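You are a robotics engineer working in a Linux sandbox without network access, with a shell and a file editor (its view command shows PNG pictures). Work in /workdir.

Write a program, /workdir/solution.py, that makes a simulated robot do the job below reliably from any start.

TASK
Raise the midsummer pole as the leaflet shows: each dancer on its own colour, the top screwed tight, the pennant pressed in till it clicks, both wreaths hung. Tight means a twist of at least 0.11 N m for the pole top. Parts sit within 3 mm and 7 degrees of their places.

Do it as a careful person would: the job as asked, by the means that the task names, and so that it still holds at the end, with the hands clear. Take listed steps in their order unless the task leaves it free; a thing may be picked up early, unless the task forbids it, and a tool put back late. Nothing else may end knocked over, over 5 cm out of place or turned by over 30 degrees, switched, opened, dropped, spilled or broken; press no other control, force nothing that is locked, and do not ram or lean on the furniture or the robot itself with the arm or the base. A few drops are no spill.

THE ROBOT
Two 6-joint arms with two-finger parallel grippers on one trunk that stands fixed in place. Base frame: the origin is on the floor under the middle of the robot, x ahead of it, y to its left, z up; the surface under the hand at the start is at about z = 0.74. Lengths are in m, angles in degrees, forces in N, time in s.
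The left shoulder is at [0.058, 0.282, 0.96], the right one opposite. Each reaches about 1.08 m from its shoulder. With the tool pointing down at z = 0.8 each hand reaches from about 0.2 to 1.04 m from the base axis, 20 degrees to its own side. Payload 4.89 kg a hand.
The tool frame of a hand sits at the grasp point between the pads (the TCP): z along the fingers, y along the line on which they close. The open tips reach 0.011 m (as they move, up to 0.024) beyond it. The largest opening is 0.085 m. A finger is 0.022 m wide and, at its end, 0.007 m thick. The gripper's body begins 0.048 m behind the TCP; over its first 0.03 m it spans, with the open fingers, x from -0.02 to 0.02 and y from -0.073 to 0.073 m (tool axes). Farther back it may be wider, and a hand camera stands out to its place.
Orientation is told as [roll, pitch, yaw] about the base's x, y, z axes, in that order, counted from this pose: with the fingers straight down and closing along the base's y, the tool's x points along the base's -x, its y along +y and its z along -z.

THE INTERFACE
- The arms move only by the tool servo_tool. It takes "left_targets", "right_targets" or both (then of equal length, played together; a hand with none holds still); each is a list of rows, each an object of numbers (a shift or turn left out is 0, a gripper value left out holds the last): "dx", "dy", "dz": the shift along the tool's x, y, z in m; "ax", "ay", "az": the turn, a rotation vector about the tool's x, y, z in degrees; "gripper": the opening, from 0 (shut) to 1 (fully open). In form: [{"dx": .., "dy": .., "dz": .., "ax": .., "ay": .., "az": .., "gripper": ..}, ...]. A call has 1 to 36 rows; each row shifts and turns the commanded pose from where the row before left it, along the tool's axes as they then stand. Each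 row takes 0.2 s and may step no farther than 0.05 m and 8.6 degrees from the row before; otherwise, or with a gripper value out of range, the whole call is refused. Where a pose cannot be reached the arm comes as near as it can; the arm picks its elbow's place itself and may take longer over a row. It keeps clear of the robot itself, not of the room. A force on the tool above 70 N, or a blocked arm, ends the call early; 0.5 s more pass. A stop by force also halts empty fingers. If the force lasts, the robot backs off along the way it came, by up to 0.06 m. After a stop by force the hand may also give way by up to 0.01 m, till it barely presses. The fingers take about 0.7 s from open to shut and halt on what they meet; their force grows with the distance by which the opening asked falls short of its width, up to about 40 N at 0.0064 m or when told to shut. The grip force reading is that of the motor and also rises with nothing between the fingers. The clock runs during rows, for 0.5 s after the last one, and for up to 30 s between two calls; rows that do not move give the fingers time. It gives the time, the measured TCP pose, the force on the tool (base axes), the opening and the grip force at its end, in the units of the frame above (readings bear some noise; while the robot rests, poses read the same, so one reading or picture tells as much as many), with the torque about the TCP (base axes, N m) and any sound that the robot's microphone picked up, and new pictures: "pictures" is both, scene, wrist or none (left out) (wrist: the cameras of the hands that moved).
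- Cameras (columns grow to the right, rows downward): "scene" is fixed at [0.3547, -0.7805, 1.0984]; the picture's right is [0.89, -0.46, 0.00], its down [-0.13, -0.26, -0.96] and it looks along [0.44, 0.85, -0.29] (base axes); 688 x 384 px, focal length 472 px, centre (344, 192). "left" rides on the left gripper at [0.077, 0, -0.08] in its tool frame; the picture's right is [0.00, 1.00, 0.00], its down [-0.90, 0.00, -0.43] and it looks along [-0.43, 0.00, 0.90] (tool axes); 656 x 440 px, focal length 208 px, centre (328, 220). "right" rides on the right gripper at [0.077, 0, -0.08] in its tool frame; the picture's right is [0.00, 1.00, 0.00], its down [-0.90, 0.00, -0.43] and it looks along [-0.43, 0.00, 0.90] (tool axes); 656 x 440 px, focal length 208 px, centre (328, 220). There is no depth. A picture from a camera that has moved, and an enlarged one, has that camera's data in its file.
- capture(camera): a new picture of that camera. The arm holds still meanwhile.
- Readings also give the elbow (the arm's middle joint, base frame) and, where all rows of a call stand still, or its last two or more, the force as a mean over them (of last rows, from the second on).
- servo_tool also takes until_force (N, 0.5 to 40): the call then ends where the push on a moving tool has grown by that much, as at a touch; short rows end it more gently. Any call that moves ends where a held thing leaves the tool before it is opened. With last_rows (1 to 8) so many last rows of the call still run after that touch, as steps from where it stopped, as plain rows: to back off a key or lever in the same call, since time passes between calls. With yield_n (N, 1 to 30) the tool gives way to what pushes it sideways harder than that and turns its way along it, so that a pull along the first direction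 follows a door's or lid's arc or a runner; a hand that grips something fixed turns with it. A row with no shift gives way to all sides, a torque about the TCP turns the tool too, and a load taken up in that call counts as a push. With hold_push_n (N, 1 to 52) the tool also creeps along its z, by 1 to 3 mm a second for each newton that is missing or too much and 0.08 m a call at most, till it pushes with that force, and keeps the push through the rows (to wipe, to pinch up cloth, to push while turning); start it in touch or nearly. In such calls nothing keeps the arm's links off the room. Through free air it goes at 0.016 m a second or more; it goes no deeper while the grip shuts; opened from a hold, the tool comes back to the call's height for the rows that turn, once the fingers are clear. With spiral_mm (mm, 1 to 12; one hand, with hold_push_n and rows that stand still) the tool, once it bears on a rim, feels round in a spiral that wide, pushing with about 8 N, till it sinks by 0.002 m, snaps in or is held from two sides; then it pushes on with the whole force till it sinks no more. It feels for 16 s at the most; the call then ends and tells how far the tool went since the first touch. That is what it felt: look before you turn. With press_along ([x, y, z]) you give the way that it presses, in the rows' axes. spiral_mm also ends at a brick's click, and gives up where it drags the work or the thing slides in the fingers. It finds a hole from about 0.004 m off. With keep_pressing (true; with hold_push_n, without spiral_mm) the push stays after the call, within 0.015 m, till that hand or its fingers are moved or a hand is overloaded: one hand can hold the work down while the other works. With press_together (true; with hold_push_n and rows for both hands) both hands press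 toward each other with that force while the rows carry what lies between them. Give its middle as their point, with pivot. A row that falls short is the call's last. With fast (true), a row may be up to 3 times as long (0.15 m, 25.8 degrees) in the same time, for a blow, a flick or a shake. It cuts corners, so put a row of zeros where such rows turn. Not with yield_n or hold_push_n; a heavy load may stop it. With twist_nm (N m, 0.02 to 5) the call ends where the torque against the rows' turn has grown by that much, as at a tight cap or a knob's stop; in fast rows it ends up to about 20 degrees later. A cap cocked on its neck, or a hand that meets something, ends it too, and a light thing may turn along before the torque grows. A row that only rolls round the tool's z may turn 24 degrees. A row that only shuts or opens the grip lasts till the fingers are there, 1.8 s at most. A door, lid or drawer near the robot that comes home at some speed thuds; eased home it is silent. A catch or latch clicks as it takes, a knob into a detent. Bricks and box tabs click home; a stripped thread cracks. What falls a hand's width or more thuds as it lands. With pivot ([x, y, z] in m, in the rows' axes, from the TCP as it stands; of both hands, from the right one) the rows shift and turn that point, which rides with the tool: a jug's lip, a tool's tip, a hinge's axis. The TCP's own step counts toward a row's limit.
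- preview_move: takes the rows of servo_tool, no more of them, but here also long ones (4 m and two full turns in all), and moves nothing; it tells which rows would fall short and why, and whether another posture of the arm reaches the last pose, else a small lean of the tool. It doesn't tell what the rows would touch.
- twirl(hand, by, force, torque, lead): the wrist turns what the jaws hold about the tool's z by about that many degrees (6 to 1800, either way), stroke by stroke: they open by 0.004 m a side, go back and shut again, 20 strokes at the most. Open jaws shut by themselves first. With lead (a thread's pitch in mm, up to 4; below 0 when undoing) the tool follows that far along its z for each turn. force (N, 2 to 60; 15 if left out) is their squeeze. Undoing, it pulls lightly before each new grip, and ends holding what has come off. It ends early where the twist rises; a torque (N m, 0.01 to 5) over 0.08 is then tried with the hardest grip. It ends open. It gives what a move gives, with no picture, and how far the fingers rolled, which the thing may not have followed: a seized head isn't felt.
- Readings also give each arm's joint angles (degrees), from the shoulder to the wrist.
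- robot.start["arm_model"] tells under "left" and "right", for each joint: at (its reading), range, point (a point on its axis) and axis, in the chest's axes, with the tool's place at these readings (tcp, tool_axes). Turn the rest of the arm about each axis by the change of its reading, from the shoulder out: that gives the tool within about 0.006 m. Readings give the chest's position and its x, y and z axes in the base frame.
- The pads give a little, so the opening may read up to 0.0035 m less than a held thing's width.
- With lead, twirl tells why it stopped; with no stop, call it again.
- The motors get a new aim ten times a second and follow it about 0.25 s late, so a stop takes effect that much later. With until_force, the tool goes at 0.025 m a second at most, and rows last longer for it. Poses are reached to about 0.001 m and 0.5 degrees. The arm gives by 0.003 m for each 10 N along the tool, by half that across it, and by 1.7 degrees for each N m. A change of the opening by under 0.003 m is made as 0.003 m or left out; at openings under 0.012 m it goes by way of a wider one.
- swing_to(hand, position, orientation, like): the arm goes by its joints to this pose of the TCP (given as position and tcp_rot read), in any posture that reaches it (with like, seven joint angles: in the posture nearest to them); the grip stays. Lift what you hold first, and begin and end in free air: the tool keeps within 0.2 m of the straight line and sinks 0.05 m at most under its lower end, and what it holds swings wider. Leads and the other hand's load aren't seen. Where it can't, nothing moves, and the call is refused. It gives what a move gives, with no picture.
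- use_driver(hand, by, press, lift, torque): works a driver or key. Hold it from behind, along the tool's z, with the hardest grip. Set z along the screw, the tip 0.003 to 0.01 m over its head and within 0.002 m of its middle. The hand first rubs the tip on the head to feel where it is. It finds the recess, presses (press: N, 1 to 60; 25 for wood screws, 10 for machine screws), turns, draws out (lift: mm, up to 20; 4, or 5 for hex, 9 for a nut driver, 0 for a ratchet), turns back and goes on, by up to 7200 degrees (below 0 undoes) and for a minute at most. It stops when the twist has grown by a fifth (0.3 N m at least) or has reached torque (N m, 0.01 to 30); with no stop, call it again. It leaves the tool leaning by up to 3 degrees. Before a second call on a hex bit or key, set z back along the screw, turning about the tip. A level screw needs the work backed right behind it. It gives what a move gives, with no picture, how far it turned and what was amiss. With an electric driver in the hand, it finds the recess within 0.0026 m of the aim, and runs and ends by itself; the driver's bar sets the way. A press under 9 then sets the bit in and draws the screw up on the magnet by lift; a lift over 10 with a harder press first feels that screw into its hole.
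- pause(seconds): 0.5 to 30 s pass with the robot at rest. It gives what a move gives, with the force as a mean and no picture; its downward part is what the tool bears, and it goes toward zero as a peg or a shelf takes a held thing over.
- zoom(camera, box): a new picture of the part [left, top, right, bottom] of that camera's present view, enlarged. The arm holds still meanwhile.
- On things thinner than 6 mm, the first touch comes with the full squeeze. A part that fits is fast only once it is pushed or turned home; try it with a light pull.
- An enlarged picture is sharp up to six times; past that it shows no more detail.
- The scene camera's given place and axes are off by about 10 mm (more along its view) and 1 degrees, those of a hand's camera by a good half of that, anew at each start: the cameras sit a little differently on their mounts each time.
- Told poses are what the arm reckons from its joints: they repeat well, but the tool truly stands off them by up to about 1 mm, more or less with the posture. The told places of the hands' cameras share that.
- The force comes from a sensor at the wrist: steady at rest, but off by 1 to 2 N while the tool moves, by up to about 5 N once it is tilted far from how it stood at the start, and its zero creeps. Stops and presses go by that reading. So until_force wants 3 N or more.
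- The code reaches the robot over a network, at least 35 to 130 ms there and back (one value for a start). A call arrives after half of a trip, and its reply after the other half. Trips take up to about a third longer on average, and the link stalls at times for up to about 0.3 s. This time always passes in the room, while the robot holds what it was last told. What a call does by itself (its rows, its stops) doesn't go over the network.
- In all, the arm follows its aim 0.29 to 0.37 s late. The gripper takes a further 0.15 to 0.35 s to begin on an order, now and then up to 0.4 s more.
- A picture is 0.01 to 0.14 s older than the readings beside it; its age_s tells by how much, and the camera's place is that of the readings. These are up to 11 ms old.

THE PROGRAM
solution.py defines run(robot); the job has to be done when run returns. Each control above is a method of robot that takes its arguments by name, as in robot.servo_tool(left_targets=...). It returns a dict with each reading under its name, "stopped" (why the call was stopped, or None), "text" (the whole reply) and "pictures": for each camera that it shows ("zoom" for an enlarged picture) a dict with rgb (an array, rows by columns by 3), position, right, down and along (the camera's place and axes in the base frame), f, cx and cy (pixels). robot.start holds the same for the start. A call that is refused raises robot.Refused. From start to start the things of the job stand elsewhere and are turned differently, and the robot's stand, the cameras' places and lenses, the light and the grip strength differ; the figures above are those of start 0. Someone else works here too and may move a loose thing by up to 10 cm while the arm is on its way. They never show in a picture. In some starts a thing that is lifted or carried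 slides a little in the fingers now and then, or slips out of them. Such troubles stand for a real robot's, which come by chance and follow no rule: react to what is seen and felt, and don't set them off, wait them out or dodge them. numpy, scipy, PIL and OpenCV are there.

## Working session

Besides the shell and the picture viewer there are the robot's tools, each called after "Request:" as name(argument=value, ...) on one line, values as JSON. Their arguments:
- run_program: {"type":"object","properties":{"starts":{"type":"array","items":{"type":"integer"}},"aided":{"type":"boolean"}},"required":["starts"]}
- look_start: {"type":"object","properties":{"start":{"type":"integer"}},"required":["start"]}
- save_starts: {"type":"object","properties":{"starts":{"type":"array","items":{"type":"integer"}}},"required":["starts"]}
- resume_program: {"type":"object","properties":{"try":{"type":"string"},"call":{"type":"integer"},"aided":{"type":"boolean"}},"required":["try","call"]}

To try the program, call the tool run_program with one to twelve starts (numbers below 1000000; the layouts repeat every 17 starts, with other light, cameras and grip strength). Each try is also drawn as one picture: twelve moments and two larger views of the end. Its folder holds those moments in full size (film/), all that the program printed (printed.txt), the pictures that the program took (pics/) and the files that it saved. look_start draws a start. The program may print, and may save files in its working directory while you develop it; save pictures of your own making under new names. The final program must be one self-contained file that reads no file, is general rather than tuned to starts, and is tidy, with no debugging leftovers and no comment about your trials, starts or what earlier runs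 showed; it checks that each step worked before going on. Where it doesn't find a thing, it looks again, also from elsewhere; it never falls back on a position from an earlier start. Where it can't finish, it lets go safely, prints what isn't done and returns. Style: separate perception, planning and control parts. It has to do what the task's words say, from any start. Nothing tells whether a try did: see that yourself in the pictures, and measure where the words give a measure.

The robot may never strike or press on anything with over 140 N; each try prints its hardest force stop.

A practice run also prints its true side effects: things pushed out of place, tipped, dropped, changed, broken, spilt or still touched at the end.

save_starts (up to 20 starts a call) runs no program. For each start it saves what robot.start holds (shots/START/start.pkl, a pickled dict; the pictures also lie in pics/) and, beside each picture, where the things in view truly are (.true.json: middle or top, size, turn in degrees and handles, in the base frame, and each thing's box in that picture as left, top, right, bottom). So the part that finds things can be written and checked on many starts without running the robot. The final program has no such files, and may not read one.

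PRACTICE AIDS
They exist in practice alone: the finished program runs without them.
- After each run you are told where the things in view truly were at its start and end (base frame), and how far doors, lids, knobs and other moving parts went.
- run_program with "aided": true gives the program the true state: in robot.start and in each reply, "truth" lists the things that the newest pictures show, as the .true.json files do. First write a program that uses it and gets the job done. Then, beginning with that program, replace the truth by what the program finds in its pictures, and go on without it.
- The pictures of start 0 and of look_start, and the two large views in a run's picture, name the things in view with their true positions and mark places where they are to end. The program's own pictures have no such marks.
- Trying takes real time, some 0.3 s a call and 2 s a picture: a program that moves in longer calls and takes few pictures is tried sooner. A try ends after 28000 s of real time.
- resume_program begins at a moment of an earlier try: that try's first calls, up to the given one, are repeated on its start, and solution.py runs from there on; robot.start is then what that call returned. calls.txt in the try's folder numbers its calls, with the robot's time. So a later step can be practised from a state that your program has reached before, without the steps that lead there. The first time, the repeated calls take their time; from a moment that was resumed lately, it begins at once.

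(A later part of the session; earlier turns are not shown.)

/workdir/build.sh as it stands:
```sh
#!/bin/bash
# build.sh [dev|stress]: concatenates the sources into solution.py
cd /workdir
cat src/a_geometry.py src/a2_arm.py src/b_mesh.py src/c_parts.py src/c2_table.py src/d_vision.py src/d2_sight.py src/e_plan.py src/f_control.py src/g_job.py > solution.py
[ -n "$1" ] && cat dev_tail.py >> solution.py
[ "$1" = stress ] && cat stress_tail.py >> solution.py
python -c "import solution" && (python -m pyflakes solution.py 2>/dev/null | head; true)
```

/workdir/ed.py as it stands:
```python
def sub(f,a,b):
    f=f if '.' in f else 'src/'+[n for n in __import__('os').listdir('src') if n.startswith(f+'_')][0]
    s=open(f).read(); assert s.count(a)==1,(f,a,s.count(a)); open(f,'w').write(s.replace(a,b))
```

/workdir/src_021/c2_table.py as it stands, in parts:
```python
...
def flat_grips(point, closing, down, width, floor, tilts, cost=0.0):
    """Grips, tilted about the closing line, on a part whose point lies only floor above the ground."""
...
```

```bash
cd /workdir; cat src/c_parts.py; cat mock.py; cat stress_tail.py; cat dev_tail.py
```

```text
COLOURS = ("purple", "red", "blue", "yellow", "white")      # in their order round the foot
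FOOT_RADIUS, FOOT_TOP = 0.075, 0.022
PEG_RING, PEG_ANGLES, PEG_TOP = 0.053, (18, 90, 162, 234, 306), 0.032
TENON, SHOULDER, STUD_TOP = 0.0175, 0.1675, 0.1915          # heights on the pole
BAR_THICK, PIN_START, PIN_END = 0.012, 0.065, 0.0847
HOOK = 0.0723                                               # from the crossbar's middle to a hung eyelet's
TOP_HEIGHT, SOCKET, PENNANT_HEIGHT = 0.0546, 0.015, 0.063
THREAD_START = 0.0037                                       # how far the top stands over its seat before it is turned
EYE = 0.0353                                                # from a wreath's middle to its eyelet's
EYES_APART = 42.5                                           # the angle between a dancer's eyes


def foot_model():
    pieces = [lathe([(0, 0), (75, 0), (75, 19.8), (72.8, 22), (0, 22)], "green", 48),
              block([(8.1, 5.1, 22.05), (0, 0, 22.05)], "dark")]
    for colour, angle in zip(COLOURS, PEG_ANGLES):
        place = PEG_RING / MM * level(angle)
        pieces.append(placed(lathe([(15.05, 22.1), (0, 22.1)], colour, 32), place))
        pieces.append(placed(lathe([(4.2, 22), (4.2, 31), (3, 32.2), (0, 32.2)], "hidden", 8), place))
    return Model(*pieces)


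def dancer_model(colour):
    profile = [(0, 0), (5, 0), (11.4, 0), (11.38, 17.2), (11.15, 20), (9.7, 29.9), (5.6, 34.8), (8.4, 38.3), (8.88, 46),
               (4, 52.1), (0, 52.1)]
    return Model(lathe(profile, ["hidden", colour, colour, "dark", colour, colour] + ["skin"] * 4),
                 placed(torus(7.9, 1.32, "leaf", 16, 6), (0, 0, 48.6)))


def pole_model():
    return Model(block([(0, 0, 0), (7, 4, 0), (7.8, 4.8, 1), (7.8, 4.8, 17.5)], "wood"),
                 lathe([(0, 17.5), (10.5, 17.5), (9.5, 167.5), (0, 167.5)], "wood"),
                 box(6.4, 3.8, 167.5, 177.5, "wood"),
                 lathe([(2.95, 177.5), (2.95, 190.2), (1.9, 191.6), (0, 191.6)], "brass", 12),
                 *garland((9.9, 20.7), (9.55, 163.1), 2.05, 4))


def crossbar_model():
    pin = lathe([(2.85, 65), (2.85, 78), (4, 82.4), (2.5, 84.7), (0, 84.7)], "brass", 12)
    wood = block([(0, 0, 0), (6.85, 4.3, 0), (63.9, 9, 0), (64.9, 10, 1), (64.9, 10, 11), (63.9, 9, 12),
                  (6.85, 4.3, 12), (0, 0, 12)], ["dark"] + ["green"] * 5 + ["dark"])
    return Model(wood, placed(pin, (0, 0, 6), turn(Y, 90)), placed(pin, (0, 0, 6), turn(Y, -90)))


def top_model():
    profile = [(0, 0), (3, 0), (13, 0), (13, 19.7), (8.6, 26.1), (8.6, 42.7), (10.4, 44.7), (10.4, 53.1), (8.9, 54.6),
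               (0, 54.6)]
    return Model(lathe(profile, ["dark"] + ["wood"] * 4 + ["brass"] * 4),
                 *garland((9.2, 25.7), (9, 40.7), 1.75, 1))


def cloth(corners, paint):
    """A flat piece, 3 mm thick, in the x-z plane."""
    middle = np.mean(corners, axis=0)
    rings = [[(x, y, z) for x, z in ring] for ring, y in
             (([middle] * 3, 1.5), (corners, 1.5), (corners, -1.5), ([middle] * 3, -1.5))]
    return skin_over(rings, paint)


def pennant_model():
    return Model(lathe([(0, 0), (2.3, 0), (3.1, 0.8), (3.1, 55.8), (4.15, 59.6), (2.4, 63), (0, 63)], "white", 12),
                 cloth([(3, 29), (52, 43.3), (3, 43.3)], "yellow"), cloth([(3, 43.3), (52, 43.3), (3, 55.8)], "blue"))


def wreath_model():
    """The ring lies in the x-z plane; the eyelet is up, and its bore runs along x."""
    eyelet = lathe([(6.6, -4), (8.2, -4), (8.2, 4), (6.6, 4), (6.6, -4)], "brass", 20)
    pieces = [placed(torus(23.05, 5, "leaf", 16, 8), rot=turn(X, 90)), placed(eyelet, (0, 0, EYE / MM), turn(Y, 90))]
    for index, side in itertools.product(range(8), (90, -90)):
        flower = lathe([(0, 4.1), (3.7, 5.1), (0, 6.1)], "white" if index % 2 else "yellow", 8)
        pieces.append(placed(flower, turn(Y, 45 * index) @ (23.05 * Z), turn(X, side)))
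    return Model(*pieces)


def rack_model():
    return Model(box(64, 22, 0, 24, "brown"))


def stand_model():
    pin = lathe([(3, 50), (3, 65), (4, 68), (0, 70)], "brass", 8)
    return Model(box(30, 22, 0, 10, "brown"), box(8, 8, 10, 107, "brown"), box(50, 8, 107, 119, "brown"),
                 placed(pin, (0, 0, 113), turn(Y, 90)), placed(pin, (0, 0, 113), turn(Y, -90)))


def feeder_model():
    return Model(box(60, 54, 0, 74, "slate"), placed(box(38, 57, 74.5, 75.5, "white"), (0, -28, 0)))


def leaflet_model():
    """The leaning sheet with its large green figures; y points away from the reader."""
    pieces = [placed(box(210, 150, -2, 0, "white"), (0, 150, 0))]
    for x, y, wide, high in ((139, 68, 40, 40), (-160, 194, 36, 21), (20, 33, 30, 16)):
        points, faces, paints = lathe([(1, 0.2), (0, 0.2)], "green")
        pieces.append((points * (wide, high, 1) + (x, y, 0), faces, paints))
    return Model(*[placed(piece, rot=turn(X, 63)) for piece in pieces])


def tip_reach(width):
    """How far the finger tips stand out beyond the TCP at that opening."""
    return np.sqrt(0.057 ** 2 - (width / 2 - 0.005) ** 2) - 0.0325


def pads(width, length):
    half, tip = width / 2 / MM, tip_reach(width) / MM
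    return [placed(box(11, 6.5, tip - length, tip, "hidden"), (0, side * (half + 6.5), 0)) for side in (1, -1)]


def fingers_model(width):
    """What the hand puts in its own camera's way (tool frame)."""
    half, tip = width / 2 / MM, tip_reach(width) / MM
    links = [placed(box(16, 17, -90, tip - 35, "hidden"), (0, side * (half + 17), 0)) for side in (1, -1)]
    return Model(box(20, 45, -110, -47, "hidden"), *pads(width, 37), *links)


SLIT = Model(*pads(0.004, 34))      # all that hides a thing as thin as the pennant

# crude offline stand-in for the robot: catches logic errors only
import sys,os,pickle,time,numpy as np,cv2
import solution as S
from solution import *
class Refused(Exception): pass
def truth(s):
    F=pickle.load(open(f'/workdir/tmp/found{s}.pkl','rb')); out={}
    for k,v in F.items():
        if k=='wreath': out['left wreath'],out['right wreath']=sorted(v,key=lambda f:-f[1,3])
        else: out[{'bar':'crossbar','pen':'pennant'}.get(k,k+' dancer' if k in COLOURS else k)]=v[0]
    return out
class Mock:
    Refused=Refused
    def __init__(s,layout,events=()):
        s.F=truth(layout); s.F.update({n:s.F[n]@pose(rot=turn(Z,77*i+13*layout)) for i,n in enumerate(DANCERS)}); s.t=0; s.events=list(events); s.rng=np.random.default_rng(layout)
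        s.T={h:pose((.655,.29*k,1.014),DOWN) for h,k in SIDES.items()}; s.w={h:.085 for h in SIDES}; s.held={h:None for h in SIDES}
        s.M={h:CAMERA@pose(s.rng.normal(0,.003,3),turn(s.rng.normal(0,.3,3))) for h in SIDES}; s.roll={h:0 for h in SIDES}
        s.fitted=[]; s.screwed=0; s.push=0; s.text=''; s.lifts={}
        s.start=s.reply(None); s.start['pictures']={h:s.pic(h) for h in SIDES}
    def reply(s,stopped):
        r=dict(stopped=stopped,text=s.text,time=s.t,pictures={}); s.text=''
        for h in SIDES:
            T=s.T[h]; r[h+'_position']=list(np.round(T[:3,3],4)); r[h+'_tcp_rot']=list(np.round(Rotation.from_matrix(T[:3,:3]@DOWN.T).as_euler('xyz',degrees=True),1))
            r[h+'_opening']=s.w[h]; r[h+'_wrist_force']=[0,0,s.push]; r[h+'_moment']=[0,0,min(.3,max(0,s.screwed-1300)*.007) if s.held[h] and s.held[h][0]=='top' else 0]
            r[h+'_joint angles']=[0]*6+[-SIDES[h]*s.roll[h]]
        return r
    def scene(s):
        sc=Scene(); sc.frames=s.F; return sc
    def pic(s,h,box=None):
        W,H,f,c=656,440,208.,np.array([328.,220.])
        if box is not None: z=W/(box[2]-box[0]); f*=z; c=(c-box[:2])*z
        C=s.T[h]@s.M[h]; img=np.zeros((H*2,W*2,3),np.float32); img[:]=1; polys=[]
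        for m,T in [(PARTS[n].model,T) for n,T in s.F.items()]+[(fingers_model(s.w[h]),s.T[h])]:
            P=apply(inverse(C)@T,m.points); u=(f*P[:,:2]/np.maximum(P[:,2:],1e-3)+c)*2-.5
            ok=(((apply(inverse(T),C[:3,3])-m.middles)*m.normals).sum(1)>0)&(P[m.faces,2].min(1)>.005)&(np.abs(u[m.faces]).max((1,2))<3e4)
            col=paint_colours(m.paints)*(.9+.15*(m.normals@T[2,:3]))[:,None]
            if m is PARTS['foot'].model: col[m.paints==PAINT['hidden']]=paint_colours(PAINT['wood'])
            big=m is PARTS['foot'].model or any(m is p.model for p in FIXTURES.values())
            d=np.linalg.norm(P[m.faces].mean(1),axis=1)
            if big: d=10-np.arange(len(d))*1e-5+(m is PARTS['leaflet'].model)
            polys+=[(d[i],np.int32(u[m.faces[i]]*16),col[i]) for i in np.flatnonzero(ok)]
        for d,p,col in sorted(polys,key=lambda q:-q[0]): cv2.fillConvexPoly(img,p,tuple(map(float,col)),cv2.LINE_8,4)
        for n,T in s.F.items():
            for a in (21,-21) if n in DANCERS else ():
                p=apply(T,.0088*level(a)+.043*Z); q=apply(inverse(C),p)
                if (T[:3,:3]@level(a))@unit((C[:3,3]-p)*[1,1,0])>.3 and q[2]>.03 and not (s.held[h] and s.held[h][0]==n): cv2.circle(img,tuple(np.int32(((f*q[:2]/q[2]+c)*2-.5)*16).tolist()),int(.0008*f/q[2]*32),(.15,.15,.15),-1,8,4)
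        img=cv2.resize(img,(W,H),interpolation=cv2.INTER_AREA)*[180,168,145]+s.rng.normal(0,1.5,(H,W,3))
        return dict(rgb=np.clip(img,0,255).astype(np.uint8),f=f,cx=c[0],cy=c[1])
    def capture(s,camera): return dict(text='',pictures={camera:s.pic(camera)})
    def zoom(s,camera,box): return dict(text='',pictures={'zoom':s.pic(camera,np.array(box))})
    def pause(s,seconds): s.t+=seconds; return s.reply(None)
    def drop(s,n):
        p=PARTS[n]; rs=p.fallen or p.laid; c=apply(s.F[n],p.model.centre)
        s.F[n]=pose((c[0]+s.rng.normal(0,.015),c[1]+s.rng.normal(0,.015),.74),turn(Z,s.rng.uniform(0,360)))@rs[s.rng.integers(len(rs))]
    def servo_tool(s,until_force=None,twist_nm=None,hold_push_n=None,spiral_mm=None,press_along=None,**k):
        (key,rows),=k.items(); h=key.split('_')[0]; assert 1<=len(rows)<=36; stopped=None
        for r in rows:
            d=np.array([r.get(q,0) for q in('dx','dy','dz')]); a=np.array([r.get(q,0) for q in('ax','ay','az')])
            if norm(d)>.05 or norm(a)>(24 if norm(a[:2])<1e-6 and norm(d)<1e-9 else 8.6): raise Refused(str(r))
            new=s.T[h]@pose(d,turn(a)); s.t+=.2; H=s.held[h]
            if not H and s.w[h]==0 and 'pennant' in s.fitted and norm(new[:3,3]-apply(s.F['pennant'],(0,0,PENNANT_HEIGHT+tip_reach(0)-.003)))<.004 and d[2]>0:
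                if until_force: stopped='touch'; break
                s.text='heard: snap'; s.F['pennant']=s.scene().seats('pennant')[0][0]
            if H and H[0] not in s.fitted and H[0]!='foot':
                n=H[0]; f=new@H[1]; p=PARTS[n]
                if apply(f,p.model.points)[:,2].min()<.7395 and until_force: stopped='touch'; break
                if p.parent in s.F and (p.parent in s.fitted or p.parent=='foot'):
                    seats,way=s.scene().seats(n); off=f[:3,3]-seats[0][:3,3]
                    if norm(np.cross(off,way))<.003 and -.0005<off@way-(-.001 if n=='pennant' else 0) and n not in WREATHS:
                        if until_force: stopped='touch'; s.T[h]=shifted(new,-way*(off@way+.001*(n=='pennant'))); s.F[n]=s.T[h]@H[1]; break
                        if n=='pennant' and d[2]>0:
                            s.push+=3.3
                            if s.push>15: s.text='heard: snap'
                            s.T[h]=new; s.held[h]=(n,inverse(new)@s.F[n]); continue
                if s.events and s.events[0][1]==n and f[2,3]-s.lifts[n]>.04 and s.events[0][0]!='move':
                    e=s.events.pop(0)[0]
                    if e=='drop': s.drop(n); s.held[h]=H=None; s.w[h]=0; stopped='left'; break
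                    s.held[h]=H=(n,pose((.002,0,.003),turn(Y,6))@H[1])
            s.T[h]=new
            j=joints_for(h,new); s.roll[h]=j[5] if j is not None else s.roll[h]+a[2]
            if s.events and s.events[0][0]=='move' and norm(new[:3,3]-s.F[s.events[0][1]][:3,3])<.15:
                n=s.events.pop(0)[1]; s.F[n]=shifted(s.F[n],[-.03,.05,0])
            if H:
                n=H[0]
                if n=='foot' or n=='pole' and n in s.fitted:
                    ch=new@H[1]@inverse(s.F[n])
                    for q in ['foot']+s.fitted: s.F[q]=ch@s.F[q]; s.F[q][:3,:3]=Rotation.from_matrix(s.F[q][:3,:3]).as_matrix()
                elif n=='top' and n in s.fitted:
                    s.screwed+=a[2]; s.F[n]=shifted(s.scene().seats(n)[0][0],-Z*THREAD_START*min(1,s.screwed/1300))
                    if twist_nm and s.screwed>1308: stopped='twist'; break
                else: s.F[n]=new@H[1]
            if 'gripper' in r:
                w=r['gripper']*.085; s.t+=.6; s.push=0
                if w>s.w[h]:
                    if H and H[0] in ORDER and H[0] not in s.fitted and PARTS[H[0]].parent in s.fitted+['foot']:
                        seat=PARTS[H[0]].nearest(s.F[H[0]],s.scene().seats(H[0])[0][0]); g=gap(seat,s.F[H[0]])
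                        if g[0]<.008: s.fitted.append(H[0]); s.F[H[0]]=shifted(seat,-.003*Z*(H[0] in WREATHS)+.006*Z*(H[0]=='pennant')); print(H[0][:6],'%.1f/%.1f'%(g[0]*1e3,g[1]),end=' ',flush=True)
                    if H and H[0] in ORDER and H[0] not in s.fitted and apply(s.F[H[0]],PARTS[H[0]].model.points)[:,2].min()>.755: s.drop(H[0])
                    s.held[h]=None; s.w[h]=w
                else:
                    s.w[h]=w
                    if w==0:
                        c=[(gap(f@turn4@g.tool,new)[0]+gap(f@turn4@g.tool,new)[1]/5000,n,g) for n,f0 in s.F.items() if norm(f0[:3,3]-new[:3,3])<.25 for f in [PARTS[n].squared(f0)] for turn4 in [np.eye(4)] for g in sum(PARTS[n].grips_for(f),[])+POLE_HOLDS*(n=='pole')]
                        e,n,g=min(c,key=lambda q:q[0])
                        if e<.012:
                            s.held[h]=(n,inverse(new)@s.F[n]); s.w[h]=g.width; s.lifts[n]=s.F[n][2,3]
                            if n=='pennant' and n in s.fitted: s.fitted.remove(n)
        s.t+=.5
        return s.reply(stopped)
if __name__=='__main__':
    ev=[tuple(a.replace('_',' ').split(':')) for a in sys.argv[2:]]
    os.makedirs(f'tmp/mock{sys.argv[1]}',exist_ok=True); m=Mock(int(sys.argv[1]),ev); os.chdir(f'tmp/mock{sys.argv[1]}')
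    S.run(m); print('facing',[round(wrap(heading(m.F[n][:3,0])-heading(m.F[n][:3,3]-m.F['foot'][:3,3]))) for n in DANCERS],'fitted',len(m.fitted),'screwed %.0f'%m.screwed)
# ---- development only: lets parts fall on the way, to practise the recovery
MOST_MISHAPS = 14
_ODDS = dict(dancer=.2, pole=.25, crossbar=.7, top=.8, pennant=.9, wreath=.7)
_stock = Job.take_stock
def _s_stock(self):
    if _NOW[0] > 2300: raise RuntimeError('out of time')
    try: _stock(self)
    except Mishap as e:
        if 'nowhere' in str(e): raise RuntimeError(str(e))
        raise
Job.take_stock = _s_stock
_PLAN = {}
_travel, _play = Job.travel, Hand.play
def _s_travel(self, hand, goal, scene=None):
    if 'rng' not in _PLAN:
        rng = _PLAN['rng'] = np.random.default_rng(int(1e4 * abs(hand.read('position') * [1, 30, 900]).sum()))
        _PLAN['names'] = [n for n in ORDER if rng.uniform() < _ODDS.get(n.split()[-1], 0)]
        print('drops', [n.split()[0] for n in _PLAN['names']])
    _PLAN['now'] = hand.holds in _PLAN['names']
    try: return _travel(self, hand, goal, scene)
    finally: _PLAN['now'] = False
def _s_play(self, poses, **options):
    if _PLAN.get('now') and self.holds and len(poses) > 14 and not options:
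        _PLAN['names'].remove(self.holds); _PLAN['now'] = False
        way = np.r_[0, np.cumsum([gap(a, b)[0] for a, b in zip(poses, poses[1:])])]
        k = min(int(np.searchsorted(way, way[-1] * _PLAN['rng'].uniform(.25, 1.0))), len(poses) - 3)
        if k > 30: _play(self, poses[:k - 12]); poses, k = poses[k - 12:], 12
        rows = []
        for i, there in enumerate(poses[:k + 3]):
            step, self.aim = inverse(self.aim) @ there, there
            rows.append(dict(zip(("dx", "dy", "dz", "ax", "ay", "az"), map(float, np.r_[step[:3, 3], turn_vector(step[:3, :3])]))))
            if i == max(k - 2, 0): rows[-1]['gripper'] = min(1, (self.opening + .008) / OPEN)
        _note('DROP', self.holds, _show(poses[k]))
        self.send(rows + [{}] * 2); self.shut()
        return True
    return _play(self, poses, **options)
Job.travel, Hand.play = _s_travel, _s_play
Job.face_outward = lambda *a: True


# ---- development only
import pickle as _pickle, time as _time, traceback as _tb, os as _os
_T = []; _LOG = []; _DEPTH = [0]; _NOW = [0.0]; _LAST = [None]
def _note(*a): _T.append('%4d %6.1f ' % (len(_LOG), _NOW[0]) + '  ' * _DEPTH[0] + ' '.join(str(x) for x in a))
def _v(v, k=1, d=1): return '[' + ' '.join('%.*f' % (d, x * k) for x in np.ravel(v)) + ']'
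def _show(a):
    if isinstance(a, str): return a
    if isinstance(a, np.integer): return str(a)
    if isinstance(a, Hand): return a.side
    if isinstance(a, Drag): return 'drag(%.1f %s %s lean%.0f)' % (a.cost, a.side, _v(a.shift, 1e3, 0), angle_between(a.tool[:3, 2], -Z))
    if isinstance(a, Carry): return 'carry(%.1f %s w%.0f c%.1f tilt%.0f sp%.0f goal%s)' % (a.cost, a.side, a.grip.width * 1e3, a.grip.cost, angle_between(a.grip.tool[:3, 2], -Z), a.spare * 1e3, _v(a.goal[:3, 3], 1e3, 0))
    if isinstance(a, np.ndarray) and a.shape == (4, 4): return _v(a[:3, 3], 1e3)
    if isinstance(a, np.ndarray) and a.shape == (3,): return _v(a, 1e3)
    if isinstance(a, (int, float, bool, np.bool_)): return '%.4g' % a
    return ''
class _Rec:
    def __init__(self, robot):
        self._r = robot; self.start = robot.start; self.Refused = robot.Refused; _LOG.append(('start', {}, robot.start))
    def __getattr__(self, name):
        def call(**k):
            out = getattr(self._r, name)(**k)
            slim = dict(out); slim['pictures'] = {c: {q: w for q, w in p.items() if q != 'rgb'} for c, p in out.get('pictures', {}).items()}
            _LOG.append((name, k, slim)); _NOW[0] = out.get('time', _NOW[0])
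            odd = [l[:200] for l in out['text'].split('\n') if name == 'servo_tool' and l and not l.startswith(('left_', 'right_', 'time', 'chest', 'left joints', 'right joints', 'stops so', 'hardest'))]
            odd = [l for l in odd if 'as much as was asked' not in l]
            if odd: _note('!!', odd)
            return out
        return call
def _wrap(cls, name, after=None):
    f = getattr(cls, name)
    def g(self, *a, **k):
        if not after: _note(name, *[_show(x) for x in a])
        _DEPTH[0] += 1
        try: out = f(self, *a, **k)
        except Mishap as e:
            if not getattr(e, 'said', 0): _note('MISHAP', e); e.said = 1; _SAID.append('%d:%s' % (len(_LOG), e))
            raise
        finally: _DEPTH[0] -= 1
        if after: _note(name, *[_show(x) for x in a], '->', _show(out), after(self, a, out))
        return out
    setattr(cls, name, g)
_SAID = []
def _hs(h, a, out): return 'at%s F%s M%s w%.1f' % (_v(h.tool[:3, 3], 1e3), _v(h.read('wrist_force')), _v(h.read('moment'), 1, 2), h.opening * 1e3)
for _n, _f in list(vars(Job).items()):
    if callable(_f) and _n not in ('__init__', 'seating', 'left_to_do', 'advance', 'bring_foot', 'carry_out', 'reach_in', 'note_seated', 'feel_in', 'slip_on', 'look_at', 'look_at_parent', 'look_at_foot', 'look_in_hand', 'travel', 'look_at_face', 'crossbar_shift'): _wrap(Job, _n)
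_wrap(Job, 'travel', lambda s, a, o: 'lean %.0f roll %.0f' % (angle_between(a[0].tool[:3, 2], -Z), a[0].roll))
for _n in ('look_at_face', 'crossbar_shift'): _wrap(Job, _n, lambda s, a, o: '')
for _n in ('feel', 'shut', 'rest', 'spiral', 'waggle', 'wipe'): _wrap(Hand, _n, _hs)
_wrap(Hand, 'roll_by', lambda h, a, o: 'roll %.0f ' % h.roll + _hs(h, a, o))
_wrap(Hand, 'trim', lambda h, a, o: 'err%s %.1f' % (_v(h.tool[:3, 3] - a[0][:3, 3], 1e3), gap(h.tool, a[0])[1]))
_FITS = []
def _fitnote(tag, name, frame, r, ax=np.eye(3)):
    _note('~', tag, name, 'sup %.2f/%.2f sc %.2f' % (r.support, r.proof, r.score), 'at', _v(r.frame[:3, 3], 1e3), 'd', _v((r.frame[:3, 3] - frame[:3, 3]) @ ax, 1e3), _v(turn_vector(r.frame[:3, :3] @ frame[:3, :3].T) @ ax))
_fit_part, _find, _calibrate, _pih = fit_part, find, calibrate, pose_in_hand; _QUIET = [0]
def fit_part(views, name, frame, spread, reaches=COARSE[1:], axes=np.eye(3), pivot=None):
    r = _fit_part(views, name, frame, spread, reaches, axes, pivot)
    if not _QUIET[0]:
        _fitnote({SHAKEN: 'shaken', KEYED: 'keyed', ON_LEVEL: 'level', IN_SEAT: 'seat', SLID: 'slid', ANYHOW: 'any'}.get(tuple(spread), 'firm'), name, frame, r, axes)
        if len(views) == 1: _FITS.append(dict(call=len(_LOG) - 1, name=name, frame=frame, out=r.frame, camera=views[0].camera, tool=views[0].tool, spread=tuple(spread), axes=axes, pivot=pivot, sup=r.support, score=r.score,
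            screens=[(next((n for n, p in PARTS.items() if p.model is m), None), f) for m, f in views[0].screens]))
    return r
def find(views, scene, name, *a, **k):
    _QUIET[0] += 1
    try: r = _find(views, scene, name, *a, **k)
    finally: _QUIET[0] -= 1
    if len(views) > 1 or not r: _note('~ find', name, r and 'sup %.2f sc %.2f at %s yaw %.0f zz %.2f' % (r.support, r.score, _v(apply(r.frame, PARTS[name].model.centre), 1e3), heading(r.frame[:3, 0]), r.frame[2, 2]))
    return r
def pose_in_hand(view, name, frame, touch):
    _QUIET[0] += 1
    try: r = _pih(view, name, frame, touch)
    finally: _QUIET[0] -= 1
    _fitnote('hand', name, frame, r, view.tool[:3, :3])
    _FITS.append(dict(call=len(_LOG) - 1, name=name, frame=frame, out=r.frame, spread=FIRM, axes=view.tool[:3, :3], pivot=apply(frame, touch), screens=[]))
    return r
_tumb = find_tumbled
def find_tumbled(views, scene, name, allowed):
    _QUIET[0] += 1; t0 = _time.process_time()
    try: r = _tumb(views, scene, name, allowed)
    finally: _QUIET[0] -= 1
    _note('~ tumbled', name, len(views), r and 'sup %.2f sc %.2f at %s zz %.2f' % (r.support, r.score, _v(apply(r.frame, PARTS[name].model.centre), 1e3), r.frame[2, 2]), 'cpu %.0f' % (_time.process_time() - t0))
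    return r
_SEEKS = []; _anyhow, _anywhere = find_anyhow, find_anywhere
def _truth_near(name):
    kind = name.split()[-1]; seen = {}
    for e in _LOG[-12:]:
        if e[0] in ('zoom', 'capture'): seen.update({(t['name'], tuple(t['centre'])): t for t in e[2].get('truth', []) if t['name'].endswith(kind)})
    return list(seen.values())
def _seeknote(kind, views, scene, name, r, **more):
    _SEEKS.append(dict(kind=kind, calls=[v.call for v in views], name=name, frames=dict(scene.frames), fitted=list(scene.fitted), table=scene.table, out=r and r.frame, truth=_truth_near(name), **more))
    if r and _SEEKS[-1]['truth']:
        c = apply(r.frame, PARTS[name].model.centre); t = min(_SEEKS[-1]['truth'], key=lambda t: norm(c - t['centre']))
        _note('=', kind, name, 'off', _v(c - t['centre'], 1e3), 'tilt %.0f true %.0f' % (angle_between(r.frame[:3, 2], Z), t['tilt']))
def find_anyhow(views, scene, name, allowed):
    r = _anyhow(views, scene, name, allowed); _seeknote('close', views, scene, name, r, box=[c.cell_contents for c in allowed.__closure__]); return r
def find_anywhere(views, scene, name, fallen):
    r = _anywhere(views, scene, name, fallen)
    if fallen and name in ORDER: _seeknote('far', views, scene, name, r)
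    return r
_view = Eye.view
def _eyeview(self, box=None):
    v = _view(self, box); v.call = len(_LOG) - 1; return v
Eye.view = _eyeview
def calibrate(side, s, foot, h):
    r = _calibrate(side, s, foot, h)
    if r:
        m, e, f = r; d = inverse(CAMERA) @ m
        _note('~ mount', _v(d[:3, 3], 1e3, 2), _v(turn_vector(d[:3, :3]), 1, 2), 'foot', _v(f[:3, 3], 1e3), 'n', len(s), 'joints', _v(e[1:5], 1, 2))
    return r
_run = run; _JOBS = []; _init = Job.__init__
def _keep(self, robot): _JOBS.append(self); _init(self, robot)
Job.__init__ = _keep
def run(robot):
    t0 = _time.process_time()
    try: _run(_Rec(robot))
    except Exception: _note(_tb.format_exc()); print(_tb.format_exc()[-500:])
    finally:
        if _SAID: print('at', [x.split(':')[0] for x in _SAID])
        print('sim %.0f cpu %.0f calls %d' % (_NOW[0], _time.process_time() - t0, len(_LOG)))
        open('trace.txt', 'w').write('\n'.join(_T) + '\n')
        _pickle.dump(dict(log=_LOG, fits=_FITS, seeks=_SEEKS, colours={s: e.table_colour for s, e in _JOBS[-1].eyes.items()}, mounts={s: e.mount for s, e in _JOBS[-1].eyes.items()}, errors={s: h.errors for s, h in _JOBS[-1].hands.items()}, frames=_JOBS[-1].scene.frames), open('log.pkl', 'wb'))
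MOST_MISHAPS = 6
```

```bash
cd /workdir; cat src/d2_sight.py; cat pd2.py
```

```text
# =============================================================================
# PERCEPTION: the hand cameras' mounts, and where the things are
# =============================================================================
SEARCH_ORDER = [*FIXTURES, "foot", *list(DANCERS)[:-1], "crossbar", *WREATHS, "pole", "pennant", "top", "white dancer"]
COARSE, FINE = (0.012, 0.006, 0.003, 0.0015, 0.0008, 0.0005), (0.003, 0.0015, 0.0008, 0.0005)

# How far a pose may be off: three shifts and three turns.
ON_LEVEL = (0.005, 0.005, 0.0001, 0.2, 0.2, 6)      # lying on the table (base axes)
KEYED = (0.002, 0.002, 0.0001, 0.7, 0.7, 0.02)      # standing in a square hole (base axes)
IN_SEAT = (0.002, 0.002, 0.0001, 0.7, 0.7, 2)       # fitted (base axes)
SHAKEN = (0.005, 0.005, 0.0015, 0.7, 0.7, 6)        # fitted, on a foot that may have been pushed (base axes)
ANYHOW = (0.006, 0.006, 0.006, 8, 8, 8)
FIRM = (0.0015, 0.001, 0.0003, 1, 0.3, 3)           # held as it was taken (tool axes)
SLID = (0.006, 0.001, 0.006, 1, 12, 1)              # moved between the pads (tool axes)


def merit_of(found):
    return np.nan_to_num(found.score) + found.support if found else 0.0


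def screened(views, scene, *left_out):
    """The views, told which of the known things may stand in the way."""
    for view in views:
        view.screens = view.in_hand + scene.others(*left_out)
    return views


def fit_part(views, name, frame, spread, reaches=COARSE[1:], axes=np.eye(3), pivot=None):
    """Fits a part's pose; a round one keeps its spin, whichever way its pattern faces."""
    part = PARTS[name]
    spin = 40.0 * (len(part.looks) > 1 or name == "pole" and abs(frame[2, 2]) < 0.5)
    if name == "pole" and abs(frame[:3, 2] @ axes[:, 2]) < 0.85:
        spin = max(spin, 6.0)
    found = max((fit(views, part.model, frame @ look, spread, reaches, axes, pivot, spin) for look in part.looks),
                key=merit_of)
    found.frame = part.nearest(frame, found.frame)
    return found


def fit_nearby(views, name, frame, spread):
    """Fits a part's pose, starting from places round the given one as well if that proves poor."""
    found = fit_part(views, name, frame, spread, pivot=frame[:3, 3])
    if found.proof < 0.5 and spread[0] > 0.004:
        starts = [shifted(frame, 0.007 * level(angle)) for angle in range(0, 360, 60)]
        best = max((fit_part(views, name, start, spread, COARSE, pivot=start[:3, 3]) for start in starts),
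                   key=lambda other: merit_of(other) + other.proof)
        return best if best.proof > 0.5 and merit_of(best) > merit_of(found) + 0.1 else found
    return found


def region(low, high):
    return lambda points: ((points[:, :2] > low) & (points[:, :2] < high)).all(axis=1)


def around(place, distance):
    return region(place[:2] - distance, place[:2] + distance)


def sunk(scene, name, frame):
    """Whether a part at that pose would lie partly within the table or the foot."""
    if name not in ORDER or "foot" not in scene.frames:
        return False
    points = apply(inverse(scene.frames["foot"]) @ frame, PARTS[name].model.cloud)
    ground = np.where(np.hypot(*points[:, :2].T) < FOOT_RADIUS - 0.004, FOOT_TOP, 0)
    return (points[:, 2] < ground - 0.005).mean() > 0.05


def find(views, scene, name, allowed, fallen=False):
    """Seeks a thing that stands or lies on the table, within the allowed region. Gives its Fit, or None."""
    part, large = PARTS[name], name in FIXTURES
    rests = [shifted(rest, scene.table * Z) for rest in part.laid + part.fallen * fallen]
    entries = search(views, part.model, rests, part.key, allowed, 0.007 if large else 0.003)
    if large and name != "rack":
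        return Fit(entries[0][1], 1.0, entries[0][0]) if entries and entries[0][0] > 0.35 else None
    fits = [fit_part(views, name, frame, ON_LEVEL, COARSE[1:4]) for score, frame in entries[:5] if score > 0.25]
    best = max((found for found in fits if not sunk(scene, name, found.frame)), key=merit_of, default=None)
    if merit_of(best) < 0.7:
        return None
    if name == "pole" and best.frame[2, 2] > 0.9 and "rack" in scene.frames:
        place = np.r_[apply(best.frame, part.model.centre)[:2], rests[0][2, 3]]
        best = fit_part(views, name, pose(place, scene.frames["rack"][:3, :3]), KEYED, COARSE[1:4])
    best.frame = part.squared(best.frame)
    return best


def find_tumbled(views, scene, name, allowed):
    """Seeks a part that may be propped up in any way, on the table or on the foot. Gives its Fit, or None."""
    part, entries, on_foot = PARTS[name], [], around(scene.frames["foot"][:3, 3], FOOT_RADIUS + 0.015)
    for height, where in ((0, allowed), (FOOT_TOP, lambda points: allowed(points) & on_foot(points))):
        rests = [shifted(rest, (scene.table + height) * Z) for rest in part.tumbled()]
        entries += search(views, part.model, rests, part.key, where, each=30)
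    entries = [entry for entry in distinct(part.model, entries, 0.006, 14) if entry[0] > 0.25]
    rough = sorted((fit(views, part.model, frame, ANYHOW, COARSE[:3]) for _, frame in entries), key=merit_of)
    fits = [fit_part(views, name, found.frame, ANYHOW) for found in rough[-4:]]
    best = max((found for found in fits if not sunk(scene, name, found.frame)), key=merit_of, default=None)
    if merit_of(best) < 0.8:
        return None
    best.frame = part.squared(best.frame)
    return best


def find_anyhow(views, scene, name, allowed):
    """Seeks a part however it has come to lie; it is taken to lie flat unless it plainly doesn't."""
    flat = find(views, scene, name, allowed, fallen=True)
    if flat and flat.score > 0.85 and flat.support > 0.75:
        return flat
    tumbled = find_tumbled(views, scene, name, allowed)
    return tumbled if merit_of(tumbled) > merit_of(flat) + 0.1 else flat


def find_anywhere(views, scene, name, fallen):
    """Seeks a thing all over the table, but for the places where it has been looked for in vain."""
    def allowed(points):
        vain = [around(place, 0.03)(points) for other, place in scene.mirages if other == name]
        return region((0.6, -0.55), (1.3, 0.85) if name in FIXTURES else (1.1, 0.7))(points) & ~np.any(vain, axis=0)

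    found = find(screened(views, scene), scene, name, allowed, fallen)
    if fallen and name in ORDER and "foot" in scene.frames and merit_of(found) < 1.1:
        return max((found, find_tumbled(views, scene, name, allowed)), key=merit_of)
    return found


def find_seated(views, scene, name):
    """The part's Fit if the views show it in its place (a pennant any way round, and at any depth), else None."""
    views, seats = screened(views, scene, name), scene.seats(name)[0][:1]
    if name == "pennant":
        seats = [shifted(seats[0] @ spin, rise * Z) for spin in spins(36) for rise in (0, PARTS[name].stiff)]
    score, seat = max(((np.nan_to_num(resemblance(views, PARTS[name].model, seat)), seat) for seat in seats),
                      key=lambda entry: entry[0])
    if score < 0.25:
        return None
    found = fit_part(views, name, seat, KEYED if name == "pole" else IN_SEAT)
    return found if found.score > 0.6 and found.support > 0.4 and gap(found.frame, seat)[0] < 0.005 else None


def looks_gone(views, scene, name):
    """Whether the views show plainly that a thing is not where it is believed to be."""
    part = PARTS[name]
    views = screened(views, scene, name)
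    if not resemblance(views, part.model, scene.frames[name]) < 0.4:
        return False
    found = fit_part(views, name, scene.frames[name], ON_LEVEL, COARSE[1:4])
    return merit_of(found) < 0.55 or gap(found.frame, scene.frames[name])[0] > 0.006


def calibrate(side, sightings, foot, height_spread):
    """A camera's mount, the errors of its arm's joints, and the foot's pose; None if the sightings do not agree.

    Each sighting is a told pose of the tool, and the foot's pose as the camera saw it from there."""
    def solved(x):
        frame = pose(foot[:3, 3] + x[10:13] * MM, turn(Z, x[13]) @ foot[:3, :3])
        return CAMERA @ pose(x[:3] * MM, turn(x[3:6])), np.r_[0, x[6:10], 0], frame

    def misses(x):
        mount, errors, frame = solved(x)
        offsets = [inverse(frame) @ corrected(side, tool, errors) @ mount @ seen for tool, seen in sightings]
        return np.array([np.r_[apply(offset, FOOT_TOP * Z) - FOOT_TOP * Z, turn_vector(offset[:3, :3])]
                         for offset in offsets])

    def weighed(x):
        spreads = np.repeat([8, 0.8, 0.3], [3, 3, 4])
        return np.r_[(misses(x) / np.repeat([0.0004, 0.15], 3)).ravel(), x[:10] / spreads, x[12] * MM / height_spread]

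    sightings = list(sightings)
    while len(sightings) > 4:
        x = least_squares(weighed, np.zeros(14), loss="soft_l1").x
        distances = np.linalg.norm(misses(x)[:, :3], axis=1)
        if distances.max() < 0.0015:
            return solved(x)
        del sightings[np.argmax(distances)]
    return None


def pose_in_hand(view, name, frame, touch):
    """Fits a held part, which may have slid or swung about the point where the pads touch it."""
    def worth(found):
        return found.proof + 0.5 * found.support - 6 * norm(apply(found.frame, touch) - pivot)

    axes, pivot = view.tool[:3, :3], apply(frame, touch)
    thin = name == "pennant" and abs(frame[:3, 1] @ axes[:, 1]) > 0.7
    view.gloom, view.screens = 2.0, [(SLIT, view.tool)] if thin else view.in_hand[:1]
    spread = FIRM[:5] + (0.1 if name == "pole" else FIRM[5],)
    firm = max((fit_part([view], name, frame @ pose(rot=turn(Z, twist)), spread, FINE, axes, pivot)
                for twist in ((0, 5, -5, 10, -10) if thin else (0,))), key=worth)
    if firm.support > 0.8 and firm.proof > (0.87 if thin else 0.72):
        return firm
    slides = [(0, 0), *itertools.product((0, -0.007, 0.007), (-0.004, 0.004, 0.011, 0.018)), (0.014, 0), (-0.014, 0)]
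    swings = (0, 5, -5, 12, -12) if name in ("pole", "pennant") else (0, 14, -14)
    guesses = [shifted(turned(frame, turn(axes[:, 1], swing), pivot), axes @ (x, 0, z))
               for (x, z), swing in itertools.product(slides, swings)]
    rough = [fit([view], PARTS[name].model, guess, SLID, (0.005, 0.003, 0.0015), axes, pivot) for guess in guesses]
    slid = max((fit_part([view], name, found.frame, SLID, FINE, axes, pivot) for found in sorted(rough, key=worth)[-6:]),
               key=worth)
    return slid if slid.support > 0.6 and worth(slid) - worth(firm) > 0.1 else firm


def facing_of(view, frame):
    """The heading in which a standing dancer looks; None if neither of its eyes is in sight."""
    toward, angles = heading(view.eye - frame[:3, 3]), np.arange(-78, 79)
    band = [frame[:3, 3] + 0.0088 * level(toward + angle) + 0.043 * Z for angle in angles]
    bright = shade_of(view.colours(view.project(band)[0], 1))[:, 2]
    dip = np.maximum(np.minimum(bright[:-24], bright[24:]) - bright[12:-12] - 0.3, 0)
    marks, count = ndimage.label(dip)
    eyes = [np.average(angles[12:-12], weights=dip * (marks == mark)) for mark in range(1, count + 1)
            if dip[marks == mark].sum() > 0.6]
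    if len(eyes) == 2 and abs(eyes[1] - eyes[0] - EYES_APART) < 8:
        return toward + np.mean(eyes)
    return toward + eyes[0] + np.sign(eyes[0]) * EYES_APART / 2 if len(eyes) == 1 and abs(eyes[0]) > 15 else None


class Eye:
    """A hand's camera."""

    def __init__(self, robot, hand):
        self.robot, self.hand = robot, hand
        self.mount, self.calibrated = CAMERA, False
        picture = robot.capture(camera=hand.side)["pictures"][hand.side]
        self.table_colour, self.lens = None, View(picture, CAMERA, (1, 1, 1))

    def view(self, box=None):
        """A new picture: the whole, or the box (left, top, right, bottom) of it enlarged."""
        if box is None:
            picture = self.robot.capture(camera=self.hand.side)["pictures"][self.hand.side]
        else:
            picture = self.robot.zoom(camera=self.hand.side, box=[float(side) for side in box])["pictures"]["zoom"]
        if self.table_colour is None:
            self.table_colour = np.median(np.asarray(picture["rgb"])[100:380, 130:530, :3].reshape(-1, 3), axis=0)
        view = View(picture, self.hand.tool @ self.mount, self.table_colour)
        view.side, view.tool = self.hand.side, self.hand.tool
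        view.in_hand = [(fingers_model(self.hand.opening), view.tool)]
        if self.hand.holds:
            view.in_hand.append((PARTS[self.hand.holds].model, view.tool @ self.hand.held))
        return view

    def view_round(self, points, margin):
        """A new picture, enlarged round the points."""
        self.lens.camera = self.hand.tool @ self.mount
        pixels, depths = self.lens.project(points)
        pad, size = margin * self.lens.f / max(depths.mean(), 0.05), self.lens.size
        low, high = np.clip([pixels.min(axis=0) - pad, pixels.max(axis=0) + pad], 0, size)
        half = size / 2 * max(((high - low) / size).max(), 1 / 6)
        middle = np.clip((low + high) / 2, half, size - half)
        return self.view(None if half[0] > 0.47 * size[0] else np.r_[middle - half, middle + half])

    def view_of(self, name, frame, margin=0.012):
        """A new picture, enlarged round a thing."""
        view = self.view_round(apply(frame, PARTS[name].model.points), margin)
        view.gloom = 0.0 if name == "foot" else 0.6
        return view
# awkward drops (touching things, on the foot) with the plan-only harness: pd2.py seed count [names]
from pl import *
rng=np.random.default_rng(int(sys.argv[1]))
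class Done(Exception): pass
class D(P):
    def fit_in(s,n,c):
        if n==s.target and not s.dropped:
            s.dropped=True; part=PARTS[n]; a,b=s.scene.frames[n][:3,3],c.goal[:3,3]; s.scene.forget(n)
            foot=s.scene.frames['foot'][:3,3]
            pts=np.vstack([apply(f,m.spread(6000)[0]) for m,f in s.scene.others()]); onfoot=rng.uniform()<.4 and n not in('pole','crossbar')
            if onfoot: pts=pts[pts[:,2]>.74+.0235]
            taken=cKDTree(pts)
            for _ in range(20000):
                p=a+(b-a)*rng.uniform(0,1)+rng.normal(0,.04,3); rs=part.fallen or part.laid
                f=pose((p[0],p[1],.74+.022*onfoot),turn(Z,rng.uniform(0,360)))@rs[rng.integers(len(rs))]
                r=norm(p[:2]-foot[:2])
                if not (p[0]>.64 and (r<.068 if onfoot else r>.08)): continue
                d=taken.query(apply(f,part.model.spots))[0].min()
                if (d>.0015 if onfoot else .0012<d<.005): break
            else: raise Done
            s.scene.frames[n]=part.squared(f); s.out=['ONFOOT' if onfoot else 'TOUCH','at%.0f,%.0f'%tuple(p[:2]*1e3)]; s.hands[c.side].aim=parked(c.side); s.snap=s.scene.copy(); return
        P.fit_in(s,n,c)
        if n==s.target: raise Done
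    def face_outward(s,*a): return True
names=sys.argv[3:] or ['red dancer','top','blue dancer','left wreath','white dancer','pennant','crossbar','pole']
for i in range(int(sys.argv[2])):
    l=int(rng.integers(17)); d=D(truth(l)); d.target,d.dropped=names[i%len(names)].replace('_',' '),False
    try: d.go()
    except Done: pass
    print(d.target,l,*[o for o in d.out],flush=True)
    if d.out and 'FAIL' in d.out[-1]: pickle.dump((d.target,d.snap.frames,d.snap.fitted,d.snap.finished),open(f'tmp/fail_{sys.argv[1]}_{i}.pkl','wb'))
```

```bash
cd /workdir; export OMP_NUM_THREADS=1 OPENBLAS_NUM_THREADS=1
python - <<'E'
from ed import sub
sub('c2','''    for down in (Y, -Y):
        part.grips += flat_grips(0.0175 * Z, X, down, 0.006, 0.0034, (0,), 3)
''','''    part.lying_grips = [flat_grips(0.017 * Z, Y, X, 0.006, 0.0032, (0,), 3), []]
''')
E
./build.sh dev; cat pl.py; cat pd.py; (time python pd.py 1 8 pennant) 2>&1 | tail -20
```

```text
# plan-only harness: real step logic and routes, perfect seeing and moving.  pl.py LAYOUT...
import sys,time,pickle,numpy as np
G=globals()
for _n in 'a_geometry a2_arm b_mesh c_parts c2_table d_vision d2_sight e_plan f_control g_job'.split(): exec(compile(open(f'/workdir/src/{_n}.py').read(),_n,'exec'),G)
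def truth(s):
    F=pickle.load(open(f'/workdir/tmp/found{s}.pkl','rb')); out={}
    for k,v in F.items():
        if k=='wreath': out['left wreath'],out['right wreath']=sorted(v,key=lambda f:-f[1,3])
        else: out[{'bar':'crossbar','pen':'pennant'}.get(k,k+' dancer' if k in COLOURS else k)]=v[0]
    return {n:PARTS[n].squared(f) for n,f in out.items()}
class FH:
    def __init__(s,side): s.side=side; s.aim=parked(side); s.holds=None; s.held=None; s.opening=OPEN; s.way_out=None
    def follow(s,legs,pace=1): s.aim=legs[-1][-1]
    @property
    def tool(s): return s.aim
    @property
    def roll(s): return joints_for(s.side,s.aim)[5]
lean=lambda T: angle_between(T[:3,2],-Z)
class P(Job):
    def __init__(s,frames):
        s.scene=Scene(); s.scene.frames=frames; s.hands={h:FH(h) for h in SIDES}; s.site=None; s.out=[]; s.attempt=None
    def carry(s,name,c,way,hover,tag):
        h=s.hands[c.side]; g=c.grip; T=s.scene.frames[name]@g.tool
        s.travel(h,backed(T,stand_off(name,g))); h.opening=g.width; h.aim=shifted(T,lift_for(name)*Z); h.holds,h.held=name,inverse(g.tool); s.scene.forget(name)
        s.travel(h,shifted(c.goal@g.tool,-way*hover)); h.holds=None; h.opening+=.008; h.aim=backed(c.goal@g.tool,stand_off(name,g)); s.scene.frames[name]=PARTS[name].squared(c.goal)
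        if tag or c.cost>3.3 or lean(T)>25: s.out.append(f'{tag}{name.split()[0]}:{c.side[0]}{c.cost:.1f}w{g.width*1e3:.0f}({lean(T):.0f},{lean(c.goal@g.tool):.0f})')
    def set_aside(s,n,c): s.carry(n,c,-Z,.025,'^')
    def fit_in(s,n,c): s.carry(n,c,s.scene.seats(n)[1],hover_for(n),''); s.scene.fitted.append(n); s.scene.finished|={n}-{'top'}-set(DANCERS)
    def drag(s,n,d):
        s.scene.failures+=[('drag',n),(n,d.shift.tobytes())]; h=s.hands[d.side]; s.travel(h,backed(d.tool,.05)); h.opening=0; h.aim=backed(shifted(d.tool,d.shift),.05)
        f=shifted(s.scene.frames[n],d.shift); c=apply(f,PARTS[n].model.centre)
        if norm((c-s.scene.frames['foot'][:3,3])[:2])>.075: f=pose((c[0],c[1],.74))@resting(PARTS[n].model,PARTS[n].settled(f))
        s.scene.frames[n]=PARTS[n].squared(f); s.out.append('DRAG%s%.1f(%.0f)%.0fmm'%(d.side[0],d.cost,lean(d.tool),norm(d.shift)*1e3))
    def face_outward(s,n,side,lo,hi): s.out+=[f'turn{side[0]}{lo},{hi}']*(hi-lo<280); return True
    def slide_foot(s,c): s.scene.move_foot(c.goal); s.out.append('foot%.0f,%.0f,%.0f'%(*c.goal[:2,3]*1e3,heading(c.goal[:3,0])))
    def tighten(s):
        h=best_screwing(s.scene)
        if h is None: raise Mishap('no hold')
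        s.out.append('hold%s%.1f'%(h.side[0],h.cost)); s.scene.finished.add('top')
    def go(s):
        try:
            for _ in range(40):
                if not s.left_to_do(): return True
                s.advance()
        except Mishap as e: s.out.append('FAIL '+str(e))
if __name__=='__main__':
    for l in map(int,sys.argv[1:]):
        t=time.time(); p=P(truth(l)); p.go(); print(l,*p.out,'t%.0f'%(time.time()-t),flush=True)
# drop statistics with the plan-only harness: pd.py seed count
from pl import *
import copy
rng=np.random.default_rng(int(sys.argv[1]))
class Done(Exception): pass
class D(P):
    def fit_in(s,n,c):
        if n==s.target and not s.dropped:
            s.dropped=True; part=PARTS[n]; a,b=s.scene.frames[n][:3,3],c.goal[:3,3]; s.scene.forget(n)
            taken=cKDTree(np.vstack([apply(f,m.cloud) for m,f in s.scene.others()]))
            for _ in range(200):
                p=a+(b-a)*rng.uniform(0,1)+rng.normal(0,.03,3); rs=part.fallen or part.laid
                f=pose((p[0],p[1],.74),turn(Z,rng.uniform(0,360)))@rs[rng.integers(len(rs))]
                if p[0]>.64 and taken.query(apply(f,part.model.cloud))[0].min()>.007 and norm(p[:2]-s.scene.frames['foot'][:2,3])>.08: break
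            s.scene.frames[n]=part.squared(f); s.out=['at%.0f,%.0f'%tuple(p[:2]*1e3)]; s.hands[c.side].aim=parked(c.side); return
        P.fit_in(s,n,c)
        if n==s.target: raise Done
    def face_outward(s,*a): return True
names=sys.argv[3:] or ['pole','pennant','red dancer','top','crossbar','left wreath']
for i in range(int(sys.argv[2])):
    l=int(rng.integers(17)); d=D(truth(l)); d.target,d.dropped=names[i%len(names)].replace('_',' '),False
    try: d.go()
    except Done: pass
    print(d.target,l,*[o for o in d.out],flush=True)
pennant 8 at781,-157 pennant:r4.1w6(1,90)
pennant 6 at783,-72 pennant:r4.7w6(1,90)
pennant 1 at767,-84 DRAGr3.9(45)40mm DRAGr2.6(15)20mm DRAGr2.1(15)20mm DRAGr2.7(15)20mm FAIL no hand can bring the pennant to its place
pennant 4 at779,-181 pennant:r4.3w6(1,90)
pennant 9 at740,-114 DRAGr2.2(15)65mm pennant:l6.3w6(1,90)
pennant 8 at743,-115 DRAGr2.8(30)20mm DRAGr2.3(15)20mm DRAGr2.3(15)40mm pennant:r4.1w6(1,90)
pennant 14 at789,-215 pennant:r3.6w6(1,90)
pennant 12 at720,-137 DRAGr3.5(30)20mm pennant:r4.4w6(1,90)

real	4m16.878s
user	2m32.082s
sys	0m0.381s
```

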